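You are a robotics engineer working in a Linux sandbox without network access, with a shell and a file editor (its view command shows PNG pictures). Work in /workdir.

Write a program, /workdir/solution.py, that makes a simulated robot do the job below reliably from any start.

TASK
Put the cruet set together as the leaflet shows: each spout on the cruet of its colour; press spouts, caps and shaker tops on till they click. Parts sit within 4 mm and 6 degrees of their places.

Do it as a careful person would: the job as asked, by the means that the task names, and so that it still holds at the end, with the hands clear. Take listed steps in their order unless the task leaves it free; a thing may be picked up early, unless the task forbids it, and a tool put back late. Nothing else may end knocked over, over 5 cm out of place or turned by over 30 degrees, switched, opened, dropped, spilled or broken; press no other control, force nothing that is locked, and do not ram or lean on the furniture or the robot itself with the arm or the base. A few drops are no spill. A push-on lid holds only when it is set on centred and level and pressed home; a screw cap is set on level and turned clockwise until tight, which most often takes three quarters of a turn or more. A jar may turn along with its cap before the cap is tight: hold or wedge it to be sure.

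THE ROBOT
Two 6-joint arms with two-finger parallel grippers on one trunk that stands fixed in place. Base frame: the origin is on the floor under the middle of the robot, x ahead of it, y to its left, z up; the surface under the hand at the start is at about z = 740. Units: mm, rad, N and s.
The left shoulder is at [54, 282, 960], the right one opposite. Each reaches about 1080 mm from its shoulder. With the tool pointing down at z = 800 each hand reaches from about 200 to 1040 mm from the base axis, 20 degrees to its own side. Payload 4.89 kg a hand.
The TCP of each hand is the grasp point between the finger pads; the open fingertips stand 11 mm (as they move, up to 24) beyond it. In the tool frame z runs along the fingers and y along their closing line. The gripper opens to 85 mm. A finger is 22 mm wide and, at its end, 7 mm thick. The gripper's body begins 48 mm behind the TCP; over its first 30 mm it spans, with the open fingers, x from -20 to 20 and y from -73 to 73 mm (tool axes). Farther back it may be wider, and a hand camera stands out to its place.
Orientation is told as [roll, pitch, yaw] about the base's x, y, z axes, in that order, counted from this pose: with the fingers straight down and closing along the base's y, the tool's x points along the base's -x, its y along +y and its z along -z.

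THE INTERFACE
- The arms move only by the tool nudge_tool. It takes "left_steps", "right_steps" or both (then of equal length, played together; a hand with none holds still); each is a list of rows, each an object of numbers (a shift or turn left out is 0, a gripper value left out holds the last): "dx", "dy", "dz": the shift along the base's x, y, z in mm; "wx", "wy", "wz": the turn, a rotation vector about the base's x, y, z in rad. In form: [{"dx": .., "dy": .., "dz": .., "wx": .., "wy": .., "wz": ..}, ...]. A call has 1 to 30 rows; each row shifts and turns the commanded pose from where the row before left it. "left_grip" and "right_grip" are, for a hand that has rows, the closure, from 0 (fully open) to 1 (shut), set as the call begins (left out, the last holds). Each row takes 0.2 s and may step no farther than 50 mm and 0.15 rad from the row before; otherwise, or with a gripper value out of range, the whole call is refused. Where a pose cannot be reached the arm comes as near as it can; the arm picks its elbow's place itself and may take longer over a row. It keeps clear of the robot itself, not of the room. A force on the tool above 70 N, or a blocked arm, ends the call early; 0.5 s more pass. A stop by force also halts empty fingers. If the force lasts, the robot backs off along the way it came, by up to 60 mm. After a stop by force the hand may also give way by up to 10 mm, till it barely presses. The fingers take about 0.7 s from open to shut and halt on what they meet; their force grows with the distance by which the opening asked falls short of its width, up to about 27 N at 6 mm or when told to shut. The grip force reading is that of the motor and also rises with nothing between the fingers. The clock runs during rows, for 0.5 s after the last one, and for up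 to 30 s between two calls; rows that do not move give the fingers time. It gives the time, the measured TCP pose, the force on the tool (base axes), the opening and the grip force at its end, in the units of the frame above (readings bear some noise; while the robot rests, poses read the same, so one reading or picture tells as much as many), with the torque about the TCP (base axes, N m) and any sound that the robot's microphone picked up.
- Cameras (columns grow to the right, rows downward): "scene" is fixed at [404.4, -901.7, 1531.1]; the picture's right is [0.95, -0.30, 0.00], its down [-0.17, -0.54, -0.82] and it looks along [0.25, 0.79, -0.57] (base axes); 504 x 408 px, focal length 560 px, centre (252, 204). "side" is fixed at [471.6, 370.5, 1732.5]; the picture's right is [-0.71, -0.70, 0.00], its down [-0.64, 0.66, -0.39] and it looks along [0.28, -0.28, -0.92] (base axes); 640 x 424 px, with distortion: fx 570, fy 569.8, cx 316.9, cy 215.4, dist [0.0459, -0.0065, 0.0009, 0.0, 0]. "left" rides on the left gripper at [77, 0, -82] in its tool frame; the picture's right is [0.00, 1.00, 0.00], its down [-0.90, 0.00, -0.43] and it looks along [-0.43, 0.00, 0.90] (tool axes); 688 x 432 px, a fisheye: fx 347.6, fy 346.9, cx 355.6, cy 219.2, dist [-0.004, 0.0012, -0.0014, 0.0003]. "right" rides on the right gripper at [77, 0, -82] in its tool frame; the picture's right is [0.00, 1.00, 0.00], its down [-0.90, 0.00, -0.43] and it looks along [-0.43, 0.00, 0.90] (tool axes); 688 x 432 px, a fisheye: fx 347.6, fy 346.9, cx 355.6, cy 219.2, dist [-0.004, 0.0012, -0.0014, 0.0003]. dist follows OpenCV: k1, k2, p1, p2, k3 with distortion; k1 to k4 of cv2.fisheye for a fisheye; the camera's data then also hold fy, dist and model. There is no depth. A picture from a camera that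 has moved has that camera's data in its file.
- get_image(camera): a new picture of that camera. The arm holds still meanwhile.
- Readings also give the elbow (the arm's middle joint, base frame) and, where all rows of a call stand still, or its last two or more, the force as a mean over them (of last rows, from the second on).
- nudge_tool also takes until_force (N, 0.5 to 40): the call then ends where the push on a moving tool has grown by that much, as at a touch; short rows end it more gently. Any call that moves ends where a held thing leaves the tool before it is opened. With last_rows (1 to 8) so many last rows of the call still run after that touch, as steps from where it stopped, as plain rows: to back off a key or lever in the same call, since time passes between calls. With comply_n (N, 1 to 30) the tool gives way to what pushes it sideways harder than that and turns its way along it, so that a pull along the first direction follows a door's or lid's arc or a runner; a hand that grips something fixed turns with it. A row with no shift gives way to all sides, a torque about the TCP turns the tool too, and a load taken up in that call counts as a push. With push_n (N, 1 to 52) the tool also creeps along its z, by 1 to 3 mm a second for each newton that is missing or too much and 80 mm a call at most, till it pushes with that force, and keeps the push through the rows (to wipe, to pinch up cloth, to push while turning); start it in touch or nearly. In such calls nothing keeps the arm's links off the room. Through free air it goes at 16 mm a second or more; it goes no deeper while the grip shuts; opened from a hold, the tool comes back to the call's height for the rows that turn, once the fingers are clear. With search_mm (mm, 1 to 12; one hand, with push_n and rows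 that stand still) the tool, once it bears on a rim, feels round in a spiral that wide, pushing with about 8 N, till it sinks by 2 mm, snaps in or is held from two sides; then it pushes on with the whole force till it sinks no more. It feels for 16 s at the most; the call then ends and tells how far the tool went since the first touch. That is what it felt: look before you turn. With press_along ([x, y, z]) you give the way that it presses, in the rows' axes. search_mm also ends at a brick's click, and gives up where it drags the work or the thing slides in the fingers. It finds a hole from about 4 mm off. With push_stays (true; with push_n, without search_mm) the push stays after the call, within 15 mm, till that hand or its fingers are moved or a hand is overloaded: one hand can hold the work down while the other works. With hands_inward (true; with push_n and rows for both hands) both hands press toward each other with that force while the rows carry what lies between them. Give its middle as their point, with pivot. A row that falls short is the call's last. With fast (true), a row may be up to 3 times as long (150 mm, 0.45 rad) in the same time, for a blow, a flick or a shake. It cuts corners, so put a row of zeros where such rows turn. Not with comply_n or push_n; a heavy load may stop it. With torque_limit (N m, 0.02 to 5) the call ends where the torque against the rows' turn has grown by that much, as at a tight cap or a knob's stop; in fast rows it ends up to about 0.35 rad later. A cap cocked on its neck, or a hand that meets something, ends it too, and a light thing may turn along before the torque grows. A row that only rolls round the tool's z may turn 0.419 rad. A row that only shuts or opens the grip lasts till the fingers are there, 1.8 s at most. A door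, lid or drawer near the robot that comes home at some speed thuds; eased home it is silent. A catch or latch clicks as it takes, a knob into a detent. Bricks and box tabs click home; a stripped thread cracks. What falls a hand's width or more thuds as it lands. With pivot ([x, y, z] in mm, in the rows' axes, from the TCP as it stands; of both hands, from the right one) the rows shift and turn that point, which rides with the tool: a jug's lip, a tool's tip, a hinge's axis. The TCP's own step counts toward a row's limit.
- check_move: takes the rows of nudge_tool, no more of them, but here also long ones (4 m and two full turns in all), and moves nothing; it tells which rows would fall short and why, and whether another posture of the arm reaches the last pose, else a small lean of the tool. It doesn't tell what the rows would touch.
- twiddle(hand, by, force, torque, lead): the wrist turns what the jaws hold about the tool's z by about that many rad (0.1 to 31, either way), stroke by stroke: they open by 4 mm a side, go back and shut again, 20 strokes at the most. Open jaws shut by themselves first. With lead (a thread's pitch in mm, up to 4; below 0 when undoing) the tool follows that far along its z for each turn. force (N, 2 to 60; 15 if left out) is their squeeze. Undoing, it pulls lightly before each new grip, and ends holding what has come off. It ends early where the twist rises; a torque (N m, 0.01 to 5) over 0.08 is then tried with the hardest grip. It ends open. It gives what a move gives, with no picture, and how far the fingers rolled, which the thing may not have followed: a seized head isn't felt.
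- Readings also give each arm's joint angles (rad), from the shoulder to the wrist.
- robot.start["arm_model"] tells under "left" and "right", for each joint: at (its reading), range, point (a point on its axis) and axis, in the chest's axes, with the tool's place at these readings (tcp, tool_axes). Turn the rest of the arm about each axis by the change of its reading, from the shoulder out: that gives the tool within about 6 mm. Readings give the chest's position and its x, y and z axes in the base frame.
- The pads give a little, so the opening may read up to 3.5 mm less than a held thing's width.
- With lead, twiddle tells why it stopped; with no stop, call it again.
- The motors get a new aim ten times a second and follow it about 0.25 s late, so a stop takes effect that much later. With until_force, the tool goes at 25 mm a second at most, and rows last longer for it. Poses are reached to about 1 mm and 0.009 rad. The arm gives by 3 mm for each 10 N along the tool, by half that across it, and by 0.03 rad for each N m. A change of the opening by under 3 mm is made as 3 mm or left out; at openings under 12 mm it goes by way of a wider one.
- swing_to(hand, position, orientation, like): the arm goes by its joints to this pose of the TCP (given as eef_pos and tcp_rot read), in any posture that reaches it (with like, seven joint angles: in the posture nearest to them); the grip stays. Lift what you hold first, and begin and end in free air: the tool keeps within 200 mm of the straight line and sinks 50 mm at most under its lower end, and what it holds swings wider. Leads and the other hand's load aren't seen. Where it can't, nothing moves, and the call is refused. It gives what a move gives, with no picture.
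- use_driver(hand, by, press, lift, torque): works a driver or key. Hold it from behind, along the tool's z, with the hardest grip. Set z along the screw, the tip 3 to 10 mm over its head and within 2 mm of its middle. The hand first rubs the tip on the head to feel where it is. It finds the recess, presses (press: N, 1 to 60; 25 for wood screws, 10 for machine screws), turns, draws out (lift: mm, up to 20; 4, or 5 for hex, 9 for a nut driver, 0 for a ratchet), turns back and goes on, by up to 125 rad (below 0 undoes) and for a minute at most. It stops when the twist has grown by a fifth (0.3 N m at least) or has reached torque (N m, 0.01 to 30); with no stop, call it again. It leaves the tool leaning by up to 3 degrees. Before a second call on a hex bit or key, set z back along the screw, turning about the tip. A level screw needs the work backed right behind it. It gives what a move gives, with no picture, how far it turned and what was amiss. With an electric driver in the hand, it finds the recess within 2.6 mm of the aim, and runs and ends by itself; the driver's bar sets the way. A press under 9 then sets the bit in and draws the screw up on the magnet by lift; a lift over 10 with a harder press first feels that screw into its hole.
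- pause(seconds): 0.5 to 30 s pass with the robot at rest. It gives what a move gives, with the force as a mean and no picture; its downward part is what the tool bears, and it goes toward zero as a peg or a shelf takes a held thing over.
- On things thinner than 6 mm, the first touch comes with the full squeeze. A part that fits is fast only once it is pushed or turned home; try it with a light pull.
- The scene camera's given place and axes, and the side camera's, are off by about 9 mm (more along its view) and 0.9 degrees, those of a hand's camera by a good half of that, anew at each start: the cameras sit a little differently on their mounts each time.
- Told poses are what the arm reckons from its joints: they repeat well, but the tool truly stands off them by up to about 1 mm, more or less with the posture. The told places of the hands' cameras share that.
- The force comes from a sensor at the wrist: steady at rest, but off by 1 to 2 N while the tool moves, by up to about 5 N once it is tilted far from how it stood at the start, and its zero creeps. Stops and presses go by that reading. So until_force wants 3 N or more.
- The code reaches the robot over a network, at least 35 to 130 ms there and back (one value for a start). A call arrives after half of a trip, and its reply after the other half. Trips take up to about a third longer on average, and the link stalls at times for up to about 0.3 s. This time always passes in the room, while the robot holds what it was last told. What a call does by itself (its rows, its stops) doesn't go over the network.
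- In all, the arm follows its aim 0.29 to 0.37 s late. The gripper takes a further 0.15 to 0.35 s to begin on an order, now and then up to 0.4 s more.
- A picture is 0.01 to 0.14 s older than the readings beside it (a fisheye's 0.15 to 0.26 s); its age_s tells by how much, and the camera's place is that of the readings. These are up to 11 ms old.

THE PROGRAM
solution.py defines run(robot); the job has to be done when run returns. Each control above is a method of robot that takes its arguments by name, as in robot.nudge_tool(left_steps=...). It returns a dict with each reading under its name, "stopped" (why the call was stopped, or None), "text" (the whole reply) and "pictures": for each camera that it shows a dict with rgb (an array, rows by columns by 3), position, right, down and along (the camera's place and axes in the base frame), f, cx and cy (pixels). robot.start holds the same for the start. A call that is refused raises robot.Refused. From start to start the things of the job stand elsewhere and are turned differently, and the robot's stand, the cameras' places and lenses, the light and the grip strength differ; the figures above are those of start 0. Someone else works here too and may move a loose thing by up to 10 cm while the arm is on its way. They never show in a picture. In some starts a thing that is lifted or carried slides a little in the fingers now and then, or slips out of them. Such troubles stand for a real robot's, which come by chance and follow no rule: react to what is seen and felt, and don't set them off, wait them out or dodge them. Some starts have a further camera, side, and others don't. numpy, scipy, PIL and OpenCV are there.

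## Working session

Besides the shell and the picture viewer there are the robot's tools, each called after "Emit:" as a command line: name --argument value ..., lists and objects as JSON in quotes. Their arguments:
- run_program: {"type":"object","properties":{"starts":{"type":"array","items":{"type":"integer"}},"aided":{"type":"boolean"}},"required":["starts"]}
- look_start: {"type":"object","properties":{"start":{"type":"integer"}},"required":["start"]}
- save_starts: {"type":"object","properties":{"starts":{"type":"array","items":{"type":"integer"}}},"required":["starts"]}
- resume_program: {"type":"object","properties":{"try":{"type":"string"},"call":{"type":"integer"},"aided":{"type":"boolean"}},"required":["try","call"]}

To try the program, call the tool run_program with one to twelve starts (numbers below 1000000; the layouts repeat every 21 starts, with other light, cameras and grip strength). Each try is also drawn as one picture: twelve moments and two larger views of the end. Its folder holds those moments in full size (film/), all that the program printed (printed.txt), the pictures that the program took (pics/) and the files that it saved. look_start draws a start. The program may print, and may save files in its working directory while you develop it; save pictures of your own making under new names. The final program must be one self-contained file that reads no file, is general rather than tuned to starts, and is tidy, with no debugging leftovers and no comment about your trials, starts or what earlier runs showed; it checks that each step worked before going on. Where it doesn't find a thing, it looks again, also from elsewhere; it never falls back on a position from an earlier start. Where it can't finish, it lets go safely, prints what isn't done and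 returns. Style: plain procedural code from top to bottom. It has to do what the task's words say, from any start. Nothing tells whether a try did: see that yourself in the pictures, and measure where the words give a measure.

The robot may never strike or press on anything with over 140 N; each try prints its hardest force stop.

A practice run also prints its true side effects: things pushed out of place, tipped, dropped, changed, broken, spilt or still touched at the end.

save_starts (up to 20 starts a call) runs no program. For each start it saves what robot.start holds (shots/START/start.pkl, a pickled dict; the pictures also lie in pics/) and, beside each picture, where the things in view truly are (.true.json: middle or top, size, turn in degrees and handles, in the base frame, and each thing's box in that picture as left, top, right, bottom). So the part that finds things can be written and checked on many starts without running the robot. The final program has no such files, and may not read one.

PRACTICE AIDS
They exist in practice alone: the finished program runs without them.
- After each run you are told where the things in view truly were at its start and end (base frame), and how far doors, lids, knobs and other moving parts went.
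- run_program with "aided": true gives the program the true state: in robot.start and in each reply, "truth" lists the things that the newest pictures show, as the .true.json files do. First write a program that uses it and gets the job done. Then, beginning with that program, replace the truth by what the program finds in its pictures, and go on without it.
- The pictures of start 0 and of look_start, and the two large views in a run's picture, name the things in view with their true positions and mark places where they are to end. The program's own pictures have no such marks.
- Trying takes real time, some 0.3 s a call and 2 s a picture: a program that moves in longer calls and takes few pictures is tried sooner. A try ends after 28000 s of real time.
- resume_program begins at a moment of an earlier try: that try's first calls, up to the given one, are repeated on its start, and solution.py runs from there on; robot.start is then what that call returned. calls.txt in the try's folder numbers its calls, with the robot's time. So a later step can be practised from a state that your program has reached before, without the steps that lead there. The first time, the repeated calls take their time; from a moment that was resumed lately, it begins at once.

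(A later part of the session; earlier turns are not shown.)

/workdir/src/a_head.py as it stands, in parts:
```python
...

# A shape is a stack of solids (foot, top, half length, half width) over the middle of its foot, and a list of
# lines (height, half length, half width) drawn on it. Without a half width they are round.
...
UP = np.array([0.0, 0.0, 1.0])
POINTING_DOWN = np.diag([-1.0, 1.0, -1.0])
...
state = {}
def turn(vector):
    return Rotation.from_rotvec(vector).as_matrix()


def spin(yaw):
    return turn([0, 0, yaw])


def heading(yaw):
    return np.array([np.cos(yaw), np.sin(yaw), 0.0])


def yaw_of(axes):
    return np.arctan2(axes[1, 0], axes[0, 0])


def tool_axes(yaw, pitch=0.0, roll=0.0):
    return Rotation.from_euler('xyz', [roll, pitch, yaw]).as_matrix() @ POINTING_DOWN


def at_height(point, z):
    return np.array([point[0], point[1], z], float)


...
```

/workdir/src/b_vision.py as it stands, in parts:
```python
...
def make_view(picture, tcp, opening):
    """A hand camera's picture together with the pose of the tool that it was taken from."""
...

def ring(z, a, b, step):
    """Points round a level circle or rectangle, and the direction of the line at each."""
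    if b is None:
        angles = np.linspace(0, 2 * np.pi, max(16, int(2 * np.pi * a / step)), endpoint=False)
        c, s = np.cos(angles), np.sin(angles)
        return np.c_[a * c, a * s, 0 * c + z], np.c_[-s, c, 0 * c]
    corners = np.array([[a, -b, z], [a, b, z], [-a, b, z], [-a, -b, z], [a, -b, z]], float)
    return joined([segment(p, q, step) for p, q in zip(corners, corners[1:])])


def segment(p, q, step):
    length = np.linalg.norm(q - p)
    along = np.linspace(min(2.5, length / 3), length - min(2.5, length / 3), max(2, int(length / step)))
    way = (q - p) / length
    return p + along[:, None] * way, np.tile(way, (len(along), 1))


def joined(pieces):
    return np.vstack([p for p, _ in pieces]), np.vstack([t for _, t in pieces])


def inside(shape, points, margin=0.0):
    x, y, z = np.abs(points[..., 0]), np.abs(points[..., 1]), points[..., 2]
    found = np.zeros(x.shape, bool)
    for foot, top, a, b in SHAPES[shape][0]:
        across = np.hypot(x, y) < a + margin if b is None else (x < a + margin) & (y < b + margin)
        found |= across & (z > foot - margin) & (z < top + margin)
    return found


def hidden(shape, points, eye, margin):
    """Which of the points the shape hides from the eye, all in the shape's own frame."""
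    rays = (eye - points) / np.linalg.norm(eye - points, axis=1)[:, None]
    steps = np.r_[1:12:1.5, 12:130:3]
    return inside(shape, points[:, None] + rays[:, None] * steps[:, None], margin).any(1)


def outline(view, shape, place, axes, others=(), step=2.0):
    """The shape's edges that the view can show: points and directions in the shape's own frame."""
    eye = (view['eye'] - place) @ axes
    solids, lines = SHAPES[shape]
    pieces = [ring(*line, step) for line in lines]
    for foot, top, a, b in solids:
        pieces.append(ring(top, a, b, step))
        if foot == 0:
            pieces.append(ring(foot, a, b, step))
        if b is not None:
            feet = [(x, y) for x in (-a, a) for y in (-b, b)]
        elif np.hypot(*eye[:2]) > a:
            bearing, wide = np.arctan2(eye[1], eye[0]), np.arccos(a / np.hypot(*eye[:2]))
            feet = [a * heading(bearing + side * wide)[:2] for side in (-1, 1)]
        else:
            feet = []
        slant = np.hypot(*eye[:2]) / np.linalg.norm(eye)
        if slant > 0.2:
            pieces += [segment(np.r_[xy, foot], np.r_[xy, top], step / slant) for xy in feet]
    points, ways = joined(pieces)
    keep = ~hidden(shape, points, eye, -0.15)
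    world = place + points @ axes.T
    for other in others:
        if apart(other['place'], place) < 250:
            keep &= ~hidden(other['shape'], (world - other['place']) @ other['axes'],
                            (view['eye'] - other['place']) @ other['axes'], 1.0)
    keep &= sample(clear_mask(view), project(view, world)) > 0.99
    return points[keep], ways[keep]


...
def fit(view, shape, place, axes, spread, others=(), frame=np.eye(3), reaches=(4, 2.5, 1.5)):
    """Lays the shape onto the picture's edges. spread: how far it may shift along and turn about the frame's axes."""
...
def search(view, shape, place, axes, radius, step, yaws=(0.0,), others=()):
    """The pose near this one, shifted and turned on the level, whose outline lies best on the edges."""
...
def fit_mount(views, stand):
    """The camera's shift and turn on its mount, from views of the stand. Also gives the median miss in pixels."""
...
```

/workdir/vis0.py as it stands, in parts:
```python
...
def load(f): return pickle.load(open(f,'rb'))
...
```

View /workdir/v/a.png

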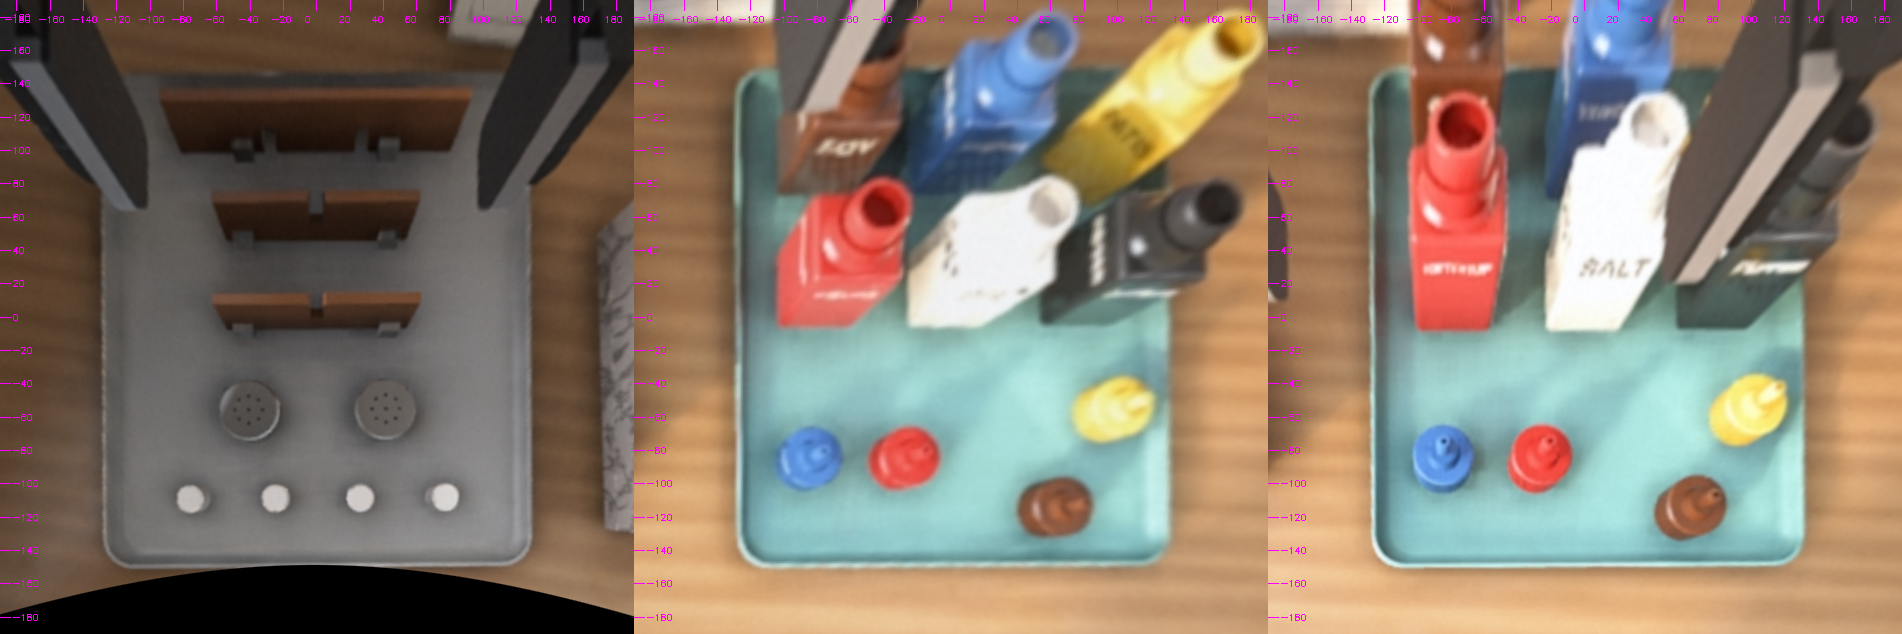

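```bash
cd /workdir
python3 - <<'E'
s=open('src/a_head.py').read()
a=s.index('# A shape is');b=s.index('UP =')
s=s[:a]+'''# A shape is a stack of solids (foot, top, half length, half width, corner radius) over the middle of its foot,
# and a list of level lines (height, half length, half width, corner radius) that show on it.
SHAPES = {
    'stand': ([(0, 46, 93, 65, 0)], [(46, 81, 53, 0)]),
    'tray': ([(0, 15, 130, 150, 18)], []),
    'short': ([(0, 34, 56, 3, 0)], []),
    'long': ([(0, 34, 84, 3, 0)], []),
    'bottle': ([(0, 61.5, 23, 23, 3), (61.5, 76, 16.6, 16.6, 16.6), (76, 87.8, 13.6, 13.6, 13.6)], [(88, 10, 10, 10)]),
    'spout': ([(0, 15.2, 17.8, 17.8, 17.8), (15.2, 22, 8, 8, 8), (22, 32, 3.7, 3.7, 3.7)], []),
    'top': ([(0, 14.6, 18, 18, 18)], [(16, 16.6, 16.6, 16.6)]),
    'cap': ([(0, 15, 8, 8, 8)], [(16, 7, 7, 7)]),
}

'''+s[b:]
open('src/a_head.py','w').write(s)
s=open('src/b_vision.py').read()
a=s.index('def ring');b=s.index('def segment')
s=s[:a]+'''def ring(z, a, b, radius, step):
    """Points round a level rectangle with rounded corners, and the direction of the line at each."""
    pieces = []
    for k, (x, y) in enumerate(((a, b), (b, a), (a, b), (b, a))):
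        quarter = spin(k * np.pi / 2).T
        if y > radius:
            points, ways = segment(np.array([x, radius - y, z]), np.array([x, y - radius, z]), step)
            pieces.append((points @ quarter, ways @ quarter))
        if radius > 0:
            count = max(4 if x == radius else 1, int(radius * np.pi / 2 / step))
            angles = (np.arange(count) + 0.5) * np.pi / 2 / count
            c, s = np.cos(angles), np.sin(angles)
            points = np.c_[x - radius + radius * c, y - radius + radius * s, 0 * c + z]
            pieces.append((points @ quarter, np.c_[-s, c, 0 * c] @ quarter))
    return joined(pieces)


'''+s[b:]
a=s.index('def inside');b=s.index('def hidden')
s=s[:a]+'''def distance_to(shape, points):
    """How far points in the shape's own frame lie outside it."""
    x, y, z = np.abs(points[..., 0]), np.abs(points[..., 1]), points[..., 2]
    nearest = np.inf
    for foot, top, a, b, radius in SHAPES[shape][0]:
        dx, dy = x - a + radius, y - b + radius
        across = np.hypot(np.maximum(dx, 0), np.maximum(dy, 0)) + np.minimum(np.maximum(dx, dy), 0) - radius
        nearest = np.minimum(nearest, np.maximum(across, np.maximum(foot - z, z - top)))
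    return nearest


'''+s[b:]
s=s.replace("return inside(shape, points[:, None] + rays[:, None] * steps[:, None], margin).any(1)","return distance_to(shape, points[:, None] + rays[:, None] * steps[:, None]).min(1) < margin")
a=s.index('    for foot, top, a, b in solids:');b=s.index('    points, ways = joined(pieces)\n    keep')
s=s[:a]+'''    slant = np.hypot(*eye[:2]) / np.linalg.norm(eye)
    angles = np.linspace(0, 2 * np.pi, 180, endpoint=False) + 0.01
    normals = np.c_[np.cos(angles), np.sin(angles)]
    for foot, top, a, b, radius in solids:
        pieces.append(ring(top, a, b, radius, step))
        if foot == 0:
            pieces.append(ring(foot, a, b, radius, step))
        wall = np.sign(normals) * [a - radius, b - radius] + radius * normals
        facing = ((eye[:2] - wall) * normals).sum(1) > 0
        if slant > 0.2:
            pieces += [segment(np.r_[xy, foot], np.r_[xy, top], step / slant)
                       for xy in wall[facing != np.roll(facing, 1)]]
'''+s[b:]
open('src/b_vision.py','w').write(s)
E
cat > src/c_motion.py <<'E'

# ---------------------------------------------------------------- moving

def reading(name):
    return np.array(state['reply'][f"{state['hand']}_{name}"], float)


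def opening():
    return float(reading('gripper_width'))


def measured_pose():
    return reading('eef_pos'), Rotation.from_euler('xyz', reading('tcp_rot')).as_matrix() @ POINTING_DOWN


def posture(place, axes):
    """For a tool pose: how far the wrist is from the shoulder, the last joint's angle, and the arm's heading."""
    side = 1 if state['hand'] == 'left' else -1
    wrist = place - 242 * axes[:, 2] - state['shoulder']
    bearing = np.arctan2(wrist[1], wrist[0]) + side * np.arcsin(min(1.0, 134 / np.hypot(*wrist[:2])))
    link = np.cross(axes[:, 2], heading(bearing + np.pi / 2))
    link /= np.linalg.norm(link)
    wrist = wrist - 100 * link
    roll = np.arctan2(np.cross(link, axes[:, 0]) @ axes[:, 2], -link @ axes[:, 0])
    return np.hypot(wrist @ heading(bearing), wrist[2]), roll, bearing


def reachable(place, axes, farthest=802):
    distance, roll, _ = posture(place, axes)
    return 150 < distance < farthest and abs(roll) < 2.9


def bearing_at(place):
    """The tool's yaw at which, pointing down at this place, the last joint is in the middle of its range."""
    return posture(at_height(place, 900), POINTING_DOWN)[2]


def send(rows, **options):
    """Plays rows of (shift, turn) and keeps track of the commanded pose. Tells whether all of them ran."""
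    hand = state['hand']
    for first in range(0, len(rows), 30):
        part = rows[first:first + 30]
        steps = [dict(zip(('dx', 'dy', 'dz', 'wx', 'wy', 'wz'), map(float, row))) for row in part]
        state['reply'] = state['robot'].nudge_tool(**{f'{hand}_steps': steps}, **options)
        if state['reply']['stopped'] or 'out of reach' in state['reply']['text']:
            state['place'], state['axes'] = measured_pose()
            return False
        for row in part:
            state['place'], state['axes'] = state['place'] + row[:3], turn(row[3:]) @ state['axes']
    return True


def lean_and_yaw(place, axes):
    """Splits the tool's orientation into a lean (a rotation vector) and a yaw within the last joint's range."""
    pivot = np.cross(-UP, axes[:, 2])
    lean = pivot / (np.linalg.norm(pivot) + 1e-12) * np.arccos(np.clip(-axes[2, 2], -1, 1))
    middle = posture(place, axes)[2] + posture(place, axes)[1]
    return lean, middle + (yaw_of(turn(-lean) @ axes @ POINTING_DOWN) - middle + np.pi) % (2 * np.pi) - np.pi


def rows_through(poses, step=45.0):
    """Rows that take the tool from its commanded pose through these poses in straight lines."""
    rows = []
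    place, axes = state['place'], state['axes']
    for goal, goal_axes in poses:
        start = place
        (lean0, yaw0), (lean1, yaw1) = lean_and_yaw(place, axes), lean_and_yaw(goal, goal_axes)
        angle = np.hypot(np.linalg.norm(lean1 - lean0), yaw1 - yaw0)
        count = int(max(np.linalg.norm(goal - start) / step, angle / 0.125)) + 1
        for s in np.arange(1, count + 1) / count:
            p = start + s * (goal - start)
            r = turn(lean0 + s * (lean1 - lean0)) @ tool_axes(yaw0 + s * (yaw1 - yaw0))
            rows.append(np.r_[p - place, Rotation.from_matrix(r @ axes.T).as_rotvec()])
            place, axes = p, r
    return rows


def move(*poses, step=45.0, still=0, **options):
    """Moves through the poses and rests there for some rows. Tells whether it arrived."""
    arrived = send(rows_through(poses, step) + [np.zeros(6)] * still, **options)
    if arrived and still >= 2 and not options:
        place, axes = measured_pose()
        state['place'] = state['place'] + 0.4 * (place - state['place'])
        state['axes'] = turn(0.3 * Rotation.from_matrix(axes @ state['axes'].T).as_rotvec()) @ state['axes']
    return arrived


def shift(by, **options):
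    return move((state['place'] + by, state['axes']), **options)


def set_opening(width):
    send([np.zeros(6)], **{f"{state['hand']}_grip": float(np.clip(1 - width / 85.2, 0, 1))})


def look():
    """A picture from the hand camera. The arm has to be at rest."""
    picture = state['robot'].get_image(camera=state['hand'])['pictures'][state['hand']]
    return make_view(picture, reading('eef_pos'), opening())


def take_hand(hand):
    state['hand'] = hand
    model = state['robot'].start['arm_model'][hand]
    state['shoulder'] = np.array(state['robot'].start['chest position']) + model['point'][0]
    state['place'], state['axes'] = measured_pose()

E
cat > hooks.py <<'E'

# ---- DEV HOOKS
import pickle as _pk, time as _tm
np.set_printoptions(precision=2,suppress=True,linewidth=200)
_LOG=open('log.txt','w'); _N={'v':0,'c':0}
def log(*a): print(*a,file=_LOG,flush=True)
_send=send
def send(rows,**o):
    ok=_send(rows,**o); r=state['reply']; h=state['hand']; _N['c']+=(len(rows)+29)//30
    extra=[l for l in r['text'].split('\n') if not l.startswith(('t:','left_','right_','chest','left joints','right joints'))]
    ex=' | '.join(extra).replace("the force on the tool changed by as much as was asked; the commanded pose now lies on the row's line, as far along as the tool got",'TOUCH').replace(' (left hand)','')
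    d=np.sum(rows,0)
    log(f"  #{_N['c']} t={r['t']} n={len(rows)} d={np.round(d[:3],1)} {o if o else ''} p={r[h+'_eef_pos']} F={r[h+'_wrist_force']} T={r[h+'_wrist_torque']} w={r[h+'_gripper_width']} {ex}".replace(', ',','))
    return ok
_look=look
def look():
    v=_look(); _N['v']+=1; _N['c']+=1
    d={k:x for k,x in v.items() if k not in('image','rgb','clear')}; d['mount']=state['mount']; d['truth']=state['reply'].get('truth')
    _pk.dump(d,open(f"v{_N['v']:03d}.pkl",'wb')); cv2.imwrite(f"v{_N['v']:03d}.png",v['rgb'][:,:,::-1])
    v['n']=_N['v']
    log(f"  #{_N['c']} VIEW {_N['v']}")
    return v
def truth(name,k=0):
    t=[t for t in state['reply']['truth'] if name in t['name']][k]
    return np.array([*t['centre'][:2],t['foot_top_z'][0]]),spin(np.radians(t['yaw']))
def logtruth(name):
    for t in state['reply'].get('truth',[]):
        if name in t['name']: log('   TRUTH',t['name'],t['centre'],t['yaw'],'tilt',t['tilt'])
def show(f): return f"{f['shape']} {f['place']} yaw {np.degrees(yaw_of(f['axes'])):.2f} tilt {np.degrees(np.arccos(min(1,f['axes'][2,2]))):.1f} score {f['score']:.2f} n {f['count']}"
E
cat > build.py <<'E'
import sys,glob
src=''.join(open(f).read() for f in sorted(glob.glob('/workdir/src/*.py')))
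for f in sys.argv[1:]: src+=open(f).read()
open('/workdir/solution.py','w').write(src.rstrip('\n')+'\n')
compile(src,'s','exec')
E
cat >> dev.py <<'E'
def lastrun(start=None): return sorted(glob.glob('/workdir/runs/*_start'+('*' if start is None else str(start))))[-1]+'/'
def loadview(D,n):
    d=pickle.load(open(f'{D}v{n:03d}.pkl','rb'));d['rgb']=cv2.imread(f'{D}v{n:03d}.png')[:,:,::-1].copy()
    d['image']=cv2.GaussianBlur(d['rgb'].astype(np.float32),(0,0),0.7);d['n']=n
    return d
np.set_printoptions(precision=2,suppress=True,linewidth=170)
E
cat > exp1.py <<'E'
def begin(robot):
    state.update(robot=robot,reply=robot.start,mount=np.zeros(6))
    take_hand('right'); move((np.array([330.,-420,1150]),tool_axes(0)))
    take_hand('left')
    p,r=truth('stand'); b=bearing_at(p)
    views=[]
    move((at_height(p-60*heading(b),1000),tool_axes(b)))
    for yaw,pitch,z,off in ((-1.9,0,885,-25),(-0.6,0,885,-25),(0.7,0,885,-25),(2.0,0,885,-25),(0,-0.45,900,-40),(0,0.35,880,0)):
        q=at_height(p+off*heading(b),z); R=tool_axes(b+yaw,pitch)
        while not reachable(q,R): q=q-5*heading(b)
        move((q,R),still=3); views.append(look())
    state['mount'],(p,r),res=fit_mount(views,dict(place=p,axes=r))
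    log('mount',state['mount'][:3],np.degrees(state['mount'][3:]),p,np.degrees(yaw_of(r)),res)
    return p,r
E
cat > exp2.py <<'E'
def run(robot):
    sp,sr=begin(robot)
    tp,tr=truth('short')
    tp=at_height(tp,740); back=tr[:,1]*np.sign(tr[:,1]@(tp-state['shoulder'])); by=np.arctan2(back[1],back[0])
    tr=spin(by-np.pi/2)
    move((at_height(state['place'],930),tool_axes(by)),(at_height(tp-back*70,930),tool_axes(by,-0.15)),still=3)
    v=look(); tray=fit(v,'tray',*search(v,'tray',tp,tr,6,2),[5,5,0,0,0,.05]); log(show(tray)); log(show(fit(v,'tray',tray['place'],tray['axes'],[5,5,5,0,0,.05])))
    rim=tray['place']-tray['axes'][:,1]*148
    R=tool_axes(by+np.pi/2)
    move((at_height(rim,800),R),left_grip=0.75,still=3); look()
    shift([0,0,747+24.4-800],step=10,until_force=4)
    set_opening(0); send([np.zeros(6)]*3); look()
    shift(-back*80,step=10,still=2); look()
    set_opening(20); logtruth('divider')
    shift([0,0,100])
    for k,(name,idx) in enumerate((('short',0),('short',1),('long',0))):
        p,r=truth(name,idx); e=r[:,0]*np.sign(r[:,0]@(p-state['shoulder']))
        yaw=np.arctan2(-e[1],-e[0]); pitch=np.radians([15,25,40][k]); R=tool_axes(yaw,pitch)
        off=[0,0,30][k]
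        grasp=p-e*off+[0,0,34-12]-R[:,2]*24.6
        log('reach',posture(grasp,R),posture(grasp+[0,0,50],R))
        move((at_height(state['place'],880),state['axes']),(grasp+[0,0,45],R),left_grip=0.72); send([np.zeros(6)]*3)
        v=look(); f=fit(v,name,*search(v,name,p,r,4,1),[3,3,0,0,0,.05]); log(show(f)); log(show(fit(v,name,f['place'],f['axes'],[3,3,3,0,0,.05])))
        p,r=f['place'],f['axes']; e=r[:,0]*np.sign(r[:,0]@e); R=tool_axes(np.arctan2(-e[1],-e[0]),pitch)
        grasp=p-e*off+[0,0,34-12]-R[:,2]*24.6
        move((grasp+[0,0,20],R),(grasp,R),step=10,still=2)
        set_opening(0); send([np.zeros(6)]*3); v=look()
        P,RR=v['tcp'],v['tool']; hp,hr=RR.T@(p-P),RR.T@r; log('held',hp)
        f=fit(v,name,p,r,[3,1,3,0.02,0.05,.02],frame=r); log(show(f))
        shift([0,0,20],step=5,still=2); shift([0,0,50],still=3); v=look()
        f=fit(v,name,v['tcp']+v['tool']@hp,v['tool']@hr,[3,1,3,0.02,0.05,.02],frame=r); log(show(f),v['tool'].T@(f['place']-v['tcp']))
        tgt=sp+[0,0,6]+(sr[:,0]*[28,-28,0][k]); best=None
        for s in (0,np.pi):
            TR=sr@spin((np.pi/2 if k<2 else 0)+s); R=TR@hr.T; P=tgt-R@hp
            d=posture(P+[0,0,50],R); log(d)
            if abs(d[1])<2.9 and (best is None or d[0]<best[0]): best=(d[0],TR)
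        TR=best[1]; R=TR@hr.T; P=tgt-R@hp
        move((P+[0,0,75],R),still=3); v=look()
        f=fit(v,'stand',sp,sr,[3,3,0,0,0,.03]); log(show(f))
        f=fit(v,name,v['tcp']+v['tool']@hp,v['tool']@hr,[3,1,3,0.02,0.05,.02],frame=TR); log(show(f),v['tool'].T@(f['place']-v['tcp']))
        move((P+[0,0,46],R),step=10,still=3); look(); log('target',P)
        shift([0,0,-48],step=4,until_force=5); look(); logtruth('divider')
        set_opening(20); shift([0,0,60],still=2); logtruth('divider'); logtruth('stand'); look()
E
python3 build.py hooks.py exp1.py exp2.py
```

```text
(no output)
```

Emit:
run_program --starts '[0]' --aided true

```text
start 0: the program ran to its end; ended at 125 s after 83 calls; force stops 0; side effects: none; picture: runs/006_start0/film.png
truly, at the start (base frame, mm): marble cruet stand middle [794.0, 96.0, 763.0], turned 143.0 degrees; short divider middle [974.0, 265.0, 761.0], turned -129.0 degrees; short divider middle [1017.0, 231.0, 761.0], turned -129.0 degrees; long divider middle [1060.0, 196.0, 761.0], turned -129.0 degrees; brown soy cruet middle [726.0, -127.0, 788.0], turned -136.0 degrees; blue vinegar cruet middle [669.0, -183.0, 788.0], turned -136.0 degrees; yellow patis cruet middle [605.0, -245.0, 788.0], turned 180.0 degrees; red ketchup cruet middle [670.0, -70.0, 788.0], turned -136.0 degrees; square salt shaker middle [613.0, -126.0, 788.0], turned -136.0 degrees; square pepper shaker middle [556.0, -181.0, 788.0], turned -136.0 degrees; brown cruet spout middle [474.0, -72.0, 760.0], turned -27.0 degrees; white spout cap middle [936.0, 391.0, 752.0], turned -129.0 degrees; blue cruet spout middle [602.0, 10.0, 760.0], turned -136.0 degrees; white spout cap middle [905.0, 352.0, 752.0], turned -129.0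 degrees; yellow cruet spout middle [491.0, -139.0, 760.0], turned 55.0 degrees; white spout cap middle [874.0, 313.0, 752.0], turned -129.0 degrees
truly, at the end (base frame, mm): marble cruet stand middle [794.0, 96.0, 763.0], turned 143.0 degrees; short divider middle [771.0, 111.0, 786.0], turned -126.0 degrees; short divider middle [817.0, 80.0, 769.0], turned -128.0 degrees; long divider middle [905.0, 251.0, 757.0], turned 9.0 degrees; brown soy cruet middle [726.0, -127.0, 788.0], turned -136.0 degrees; blue vinegar cruet middle [669.0, -183.0, 788.0], turned -136.0 degrees; yellow patis cruet middle [605.0, -245.0, 788.0], turned 180.0 degrees; red ketchup cruet middle [670.0, -70.0, 788.0], turned -136.0 degrees; square salt shaker middle [613.0, -126.0, 788.0], turned -136.0 degrees; square pepper shaker middle [556.0, -181.0, 788.0], turned -136.0 degrees; brown cruet spout middle [474.0, -72.0, 760.0], turned -27.0 degrees; white spout cap middle [869.0, 439.0, 752.0], turned -128.0 degrees; blue cruet spout middle [602.0, 10.0, 760.0], turned -136.0 degrees; white spout cap middle [839.0, 399.0, 752.0], turned -128.0 degrees; yellow cruet spout middle [491.0, -139.0, 760.0], turned 55.0 degrees; white spout cap middle [808.0, 360.0, 752.0], turned -128.0 degrees
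```

```bash
cd /workdir; d=$(ls -d runs/* | tail -1); tail -n +14 $d/log.txt | cut -c1-220; tail -5 $d/printed.txt
```

```text
  #14 VIEW 6
mount [ -1.18   1.47 -10.38] [ 0.44 -0.25  0.12] [794.84  96.58 740.88] 142.43987706483873 0.1573490170249571
  #15 t=33.1 n=14 d=[125.4 212.7  49.9]  p=[919.8,309.6,930.1] F=[-0.5,0.0,-0.5] T=[0.02,-0.09,0.02] w=85.2 
  #16 VIEW 7
tray [973.45 264.58 740.  ] yaw -128.73 tilt 0.0 score 0.47 n 581
tray [974.42 265.64 736.95] yaw -128.78 tilt 0.0 score 0.60 n 583
  #17 t=37.0 n=16 d=[ -61.7   47.9 -130. ] {'left_grip': 0.75} p=[858.3,357.3,800.0] F=[-0.1,-0.2,0.2] T=[0.04,0.0,0.02] w=21.6 
  #18 VIEW 8
  #19 t=38.9 n=3 d=[  0.    0.  -28.6] {'until_force': 4} p=[858.4,357.7,770.9] F=[-0.1,0.2,0.4] T=[-0.01,-0.02,0.02] w=21.6 
  #20 t=40.4 n=1 d=[0. 0. 0.] {'left_grip': 1.0} p=[858.4,357.7,771.0] F=[-0.5,-0.1,0.7] T=[0.08,-0.17,0.13] w=3.9 
  #21 t=41.7 n=3 d=[0. 0. 0.]  p=[858.4,357.7,771.0] F=[-0.2,0.3,1.1] T=[-0.14,0.01,0.08] w=3.9 
  #22 VIEW 9
  #23 t=44.5 n=10 d=[-62.2  50.3   0. ]  p=[796.2,407.7,771.0] F=[-0.3,0.0,1.0] T=[0.01,-0.06,0.03] w=3.6 
  #24 VIEW 10
  #25 t=45.8 n=1 d=[0. 0. 0.] {'left_grip': 0.7652582159624413} p=[796.2,407.7,771.0] F=[0.1,-0.2,0.3] T=[0.03,0.0,0.01] w=20.1 
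   TRUTH short divider [911.0, 315.0, 761.0] -129.0 tilt 0
   TRUTH short divider [954.0, 280.0, 761.0] -129.0 tilt 0
   TRUTH long divider [997.0, 246.0, 761.0] -129.0 tilt 0
  #26 t=47.1 n=3 d=[  0.   0. 100.]  p=[795.7,407.9,870.8] F=[-0.7,0.5,-0.6] T=[-0.05,-0.09,0.02] w=20.1 
reach (np.float64(714.7962135593978), np.float64(-2.237845216625933), np.float64(-0.030408849171070895)) (np.float64(719.8499658215745), np.float64(-2.237845216625933), np.float64(-0.030408849171070895))
  #27 t=53.1 n=27 d=[111.  -97.5 -36.5] {'left_grip': 0.72} p=[907.8,309.0,835.8] F=[-0.3,0.5,0.4] T=[-0.08,-0.05,0.0] w=24.0 
  #28 t=54.4 n=3 d=[0. 0. 0.]  p=[907.8,309.3,836.0] F=[-0.5,0.6,0.2] T=[-0.09,-0.08,0.0] w=24.0 
  #29 VIEW 11
short [911.38 315.04 744.  ] yaw -128.82 tilt 0.0 score 0.48 n 118
short [911.39 315.05 744.51] yaw -128.82 tilt 0.0 score 0.48 n 118
  #30 t=56.8 n=8 d=[  0.4   0.  -45. ]  p=[908.6,309.0,791.2] F=[-0.5,0.1,0.2] T=[-0.01,-0.1,0.01] w=24.0 
  #31 t=58.3 n=1 d=[0. 0. 0.] {'left_grip': 1.0} p=[908.5,309.0,791.2] F=[-0.8,0.4,0.1] T=[-0.02,-0.1,-0.01] w=6.0 
  #32 t=59.6 n=3 d=[0. 0. 0.]  p=[908.5,309.0,791.2] F=[-0.8,0.3,0.3] T=[-0.01,-0.1,0.0] w=6.0 
  #33 VIEW 12
held [-5.95 -1.42 47.28]
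short [911.71 313.96 744.1 ] yaw -128.74 tilt 1.0 score 0.50 n 93
  #34 t=61.7 n=7 d=[ 0.  0. 20.]  p=[908.4,309.1,810.7] F=[0.0,-0.2,-0.4] T=[0.06,-0.03,-0.01] w=6.0 
  #35 t=63.4 n=5 d=[ 0.  0. 50.]  p=[908.2,308.9,860.3] F=[0.0,0.6,-0.3] T=[-0.09,-0.04,-0.01] w=6.0 
  #36 VIEW 13
short [911.61 314.06 813.46] yaw -128.80 tilt 1.0 score 0.55 n 93 [-6.2  -0.46 46.83]
(np.float64(661.1795207165848), np.float64(-1.9204197417635065), np.float64(-0.3182820462701153))
(np.float64(695.2874728167828), np.float64(1.050056049590372), np.float64(-0.1510873053580108))
  #37 t=66.0 n=9 d=[-138.2 -201.7    8.7]  p=[770.2,107.4,869.3] F=[0.2,0.3,-0.4] T=[-0.01,0.03,0.01] w=6.0 
  #38 VIEW 14
stand [794.76  96.55 740.88] yaw 142.45 tilt 0.0 score 0.52 n 412
short [773.49 112.48 822.48] yaw -127.38 tilt 0.9 score 0.49 n 93 [-6.38 -0.53 46.77]
  #39 t=67.9 n=6 d=[ -0.1   0.1 -29.1]  p=[770.3,107.7,840.7] F=[0.2,0.0,-0.1] T=[0.01,0.01,0.02] w=6.0 
  #40 VIEW 15
target [769.9  107.55 794.08]
  #41 t=69.4 n=13 d=[  0.   0. -48.] {'until_force': 5} p=[770.1,107.8,832.7] F=[0.0,0.5,1.4] T=[-0.08,0.01,0.02] w=6.0 stopped in row 4: TOUCH
  #42 VIEW 16
   TRUTH short divider [773.0, 113.0, 803.0] -127.0 tilt 1
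   TRUTH short divider [954.0, 280.0, 761.0] -129.0 tilt 0
   TRUTH long divider [997.0, 245.0, 761.0] -129.0 tilt 0
  #43 t=70.8 n=1 d=[0. 0. 0.] {'left_grip': 0.7652582159624413} p=[770.1,107.8,832.7] F=[0.0,0.0,1.0] T=[-0.04,0.02,0.0] w=20.1 
  #44 t=72.2 n=4 d=[ 0.  0. 60.]  p=[770.0,107.4,893.0] F=[-0.3,0.3,-0.9] T=[-0.02,-0.07,-0.03] w=20.1 
   TRUTH short divider [771.0, 111.0, 786.0] -127.0 tilt 19
   TRUTH short divider [954.0, 280.0, 761.0] -129.0 tilt 0
   TRUTH long divider [997.0, 245.0, 761.0] -129.0 tilt 0
   TRUTH marble cruet stand [794.0, 96.0, 763.0] 143.0 tilt 0
  #45 VIEW 17
reach (np.float64(746.6682715302773), np.float64(-2.1847992974379986), np.float64(-0.11218083408088181)) (np.float64(749.8938485049082), np.float64(-2.1847992974379986), np.float64(-0.11218083408088181))
  #46 t=75.3 n=7 d=[177.4 164.3 -59.5] {'left_grip': 0.72} p=[947.8,271.5,833.4] F=[-0.7,0.2,-0.4] T=[-0.02,-0.13,-0.05] w=24.0 
  #47 t=77.4 n=3 d=[0. 0. 0.]  p=[948.1,272.1,833.5] F=[-0.6,0.2,-0.4] T=[-0.01,-0.13,-0.05] w=24.0 
  #48 VIEW 18
short [954.52 280.18 744.  ] yaw -128.85 tilt 0.0 score 0.44 n 118
short [954.5  280.16 744.63] yaw -128.86 tilt 0.0 score 0.44 n 118
  #49 t=79.8 n=8 d=[  0.5   0.2 -45. ]  p=[948.2,272.3,788.2] F=[0.1,-0.3,0.6] T=[0.03,0.0,0.01] w=24.0 
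  #50 t=81.0 n=1 d=[0. 0. 0.] {'left_grip': 1.0} p=[948.2,272.3,788.3] F=[0.1,-0.3,0.5] T=[0.05,0.0,0.02] w=6.0 
  #51 t=82.3 n=3 d=[0. 0. 0.]  p=[948.2,272.3,788.3] F=[0.0,-0.4,0.7] T=[0.04,-0.01,0.02] w=6.0 
  #52 VIEW 19
held [-9.38 -0.05 44.46]
short [954.34 280.   744.46] yaw -129.27 tilt 0.4 score 0.45 n 72
  #53 t=84.5 n=7 d=[ 0.  0. 20.]  p=[948.5,272.2,808.1] F=[-0.1,0.2,-0.6] T=[0.0,-0.04,-0.03] w=6.0 
  #54 t=86.1 n=5 d=[ 0.  0. 50.]  p=[948.1,272.1,858.2] F=[-0.2,0.4,-0.7] T=[-0.03,-0.06,-0.04] w=6.0 
  #55 VIEW 20
short [954.29 279.77 814.71] yaw -129.38 tilt 0.1 score 0.63 n 73 [-9.26 -0.03 43.62]
(np.float64(706.2750596805895), np.float64(-1.8689787261239839), np.float64(-0.39070607852405537))
(np.float64(765.0568451637266), np.float64(1.0061252611246647), np.float64(-0.14094203268412445))
  #56 t=88.7 n=9 d=[-137.3 -200.7    8. ]  p=[810.9,72.1,866.0] F=[-0.2,0.4,-0.3] T=[-0.04,-0.05,-0.03] w=6.0 
  #57 VIEW 21
stand [795.04  96.6  740.88] yaw 142.45 tilt 0.0 score 0.54 n 401
short [817.04  80.24 822.96] yaw -127.89 tilt 0.1 score 0.40 n 73 [-8.82 -0.01 43.35]
  #58 t=90.7 n=6 d=[  0.   -0.2 -28.9]  p=[811.4,71.8,837.1] F=[-0.5,0.1,0.1] T=[-0.03,-0.07,-0.02] w=6.0 
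  #59 VIEW 22
target [810.9   71.48 791.18]
  #60 t=94.0 n=13 d=[  0.   0. -48.] {'until_force': 5} p=[811.4,71.6,796.2] F=[-1.1,0.1,1.1] T=[0.0,-0.1,0.02] w=6.0 stopped in row 13: TOUCH
  #61 VIEW 23
   TRUTH short divider [771.0, 111.0, 786.0] -127.0 tilt 19
   TRUTH short divider [817.0, 80.0, 769.0] -128.0 tilt 0
   TRUTH long divider [997.0, 245.0, 761.0] -129.0 tilt 0
  #62 t=95.4 n=1 d=[0. 0. 0.] {'left_grip': 0.7652582159624413} p=[811.4,71.7,796.2] F=[-0.7,0.1,0.1] T=[-0.01,-0.12,-0.02] w=20.1 
  #63 t=96.9 n=4 d=[ 0.  0. 60.]  p=[811.2,71.8,856.2] F=[-0.6,0.1,-0.2] T=[0.0,-0.1,-0.04] w=20.1 
   TRUTH short divider [771.0, 111.0, 786.0] -127.0 tilt 19
   TRUTH short divider [817.0, 80.0, 769.0] -128.0 tilt 0
   TRUTH long divider [997.0, 245.0, 761.0] -129.0 tilt 0
   TRUTH marble cruet stand [794.0, 96.0, 763.0] 143.0 tilt 0
  #64 VIEW 24
reach (np.float64(771.3890945395008), np.float64(-2.12876852039024), np.float64(-0.2346956690640159)) (np.float64(771.4664811336266), np.float64(-2.12876852039024), np.float64(-0.2346956690640159))
  #65 t=99.7 n=6 d=[156.8 137.7 -26.4] {'left_grip': 0.72} p=[968.3,208.1,830.7] F=[-0.7,0.7,-0.3] T=[-0.06,-0.13,-0.13] w=24.0 
  #66 t=101.8 n=3 d=[0. 0. 0.]  p=[968.8,209.0,829.5] F=[-0.5,-0.1,0.2] T=[-0.02,-0.07,-0.05] w=24.0 
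  #67 VIEW 25
long [997.28 245.32 744.  ] yaw -129.02 tilt 0.0 score 0.49 n 174
long [997.07 245.05 742.71] yaw -129.03 tilt 0.0 score 0.49 n 174
  #68 t=104.2 n=8 d=[  0.3   0.3 -45. ]  p=[968.5,209.4,784.9] F=[-0.5,0.0,0.5] T=[-0.03,-0.04,-0.06] w=24.0 
  #69 t=105.7 n=1 d=[0. 0. 0.] {'left_grip': 1.0} p=[968.5,209.4,784.9] F=[-0.5,-0.2,0.7] T=[0.0,-0.03,-0.04] w=6.0 
  #70 t=106.9 n=3 d=[0. 0. 0.]  p=[968.5,209.4,784.9] F=[-0.4,-0.2,0.6] T=[-0.01,-0.01,-0.03] w=6.0 
  #71 VIEW 26
held [ 9.22 -0.57 60.87]
long [996.78 244.28 741.9 ] yaw -128.94 tilt 0.7 score 0.47 n 126
  #72 t=109.1 n=7 d=[ 0.  0. 20.]  p=[968.5,209.6,805.1] F=[-0.2,0.1,-0.5] T=[-0.01,-0.08,-0.06] w=6.0 
  #73 t=110.8 n=5 d=[ 0.  0. 50.]  p=[968.5,209.4,855.3] F=[-0.2,0.1,-0.7] T=[0.02,-0.08,-0.06] w=6.0 
  #74 VIEW 27
long [997.31 245.08 814.1 ] yaw -128.94 tilt 1.2 score 0.53 n 126 [ 8.92 -0.41 60.99]
(np.float64(513.5215104014882), np.float64(2.7044912932070746), np.float64(-0.1131290253994367))
(np.float64(919.7053148243555), np.float64(-0.25750605721746334), np.float64(-0.3289337134897543))
  #76 t=115.9 n=42 d=[-210.3  -85.1    7.7]  p=[847.8,160.4,859.2] F=[0.2,-0.6,-0.7] T=[0.11,-0.04,0.02] w=0.0 stopped in row 23: the held thing left the tool; the commanded pose is now the measured one
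  #77 VIEW 28
stand [796.16  94.62 740.88] yaw 143.12 tilt 0.0 score 0.51 n 337
long [869.84 155.18 801.94] yaw 49.22 tilt 66.6 score -0.03 n 112 [ 9.4  -0.33 60.86]
  #78 t=120.7 n=20 d=[-89.6 -36.  -25.4]  p=[757.7,124.9,834.0] F=[0.4,-1.0,-1.5] T=[0.07,-0.08,0.04] w=0.0 
  #79 VIEW 29
target [758.2  124.43 787.78]
  #80 t=122.4 n=13 d=[  0.   0. -48.] {'until_force': 5} p=[757.7,124.7,821.6] F=[-0.1,-1.2,-1.4] T=[0.11,-0.13,0.07] w=0.0 stopped in row 5: TOUCH
  #81 VIEW 30
   TRUTH short divider [772.0, 111.0, 786.0] -127.0 tilt 19
   TRUTH short divider [817.0, 80.0, 769.0] -128.0 tilt 0
   TRUTH long divider [905.0, 251.0, 757.0] 9.0 tilt 84
  #82 t=123.9 n=1 d=[0. 0. 0.] {'left_grip': 0.7652582159624413} p=[758.1,125.3,823.6] F=[-0.1,0.5,1.2] T=[0.03,-0.15,0.08] w=20.1 
  #83 t=125.3 n=4 d=[ 0.  0. 60.]  p=[757.7,125.2,882.2] F=[0.2,-1.1,-2.0] T=[0.04,-0.15,0.05] w=20.1 
   TRUTH short divider [771.0, 111.0, 786.0] -126.0 tilt 19
   TRUTH short divider [817.0, 80.0, 769.0] -128.0 tilt 0
   TRUTH long divider [905.0, 251.0, 757.0] 9.0 tilt 84
   TRUTH marble cruet stand [794.0, 96.0, 763.0] 143.0 tilt 0
  #84 VIEW 31
```

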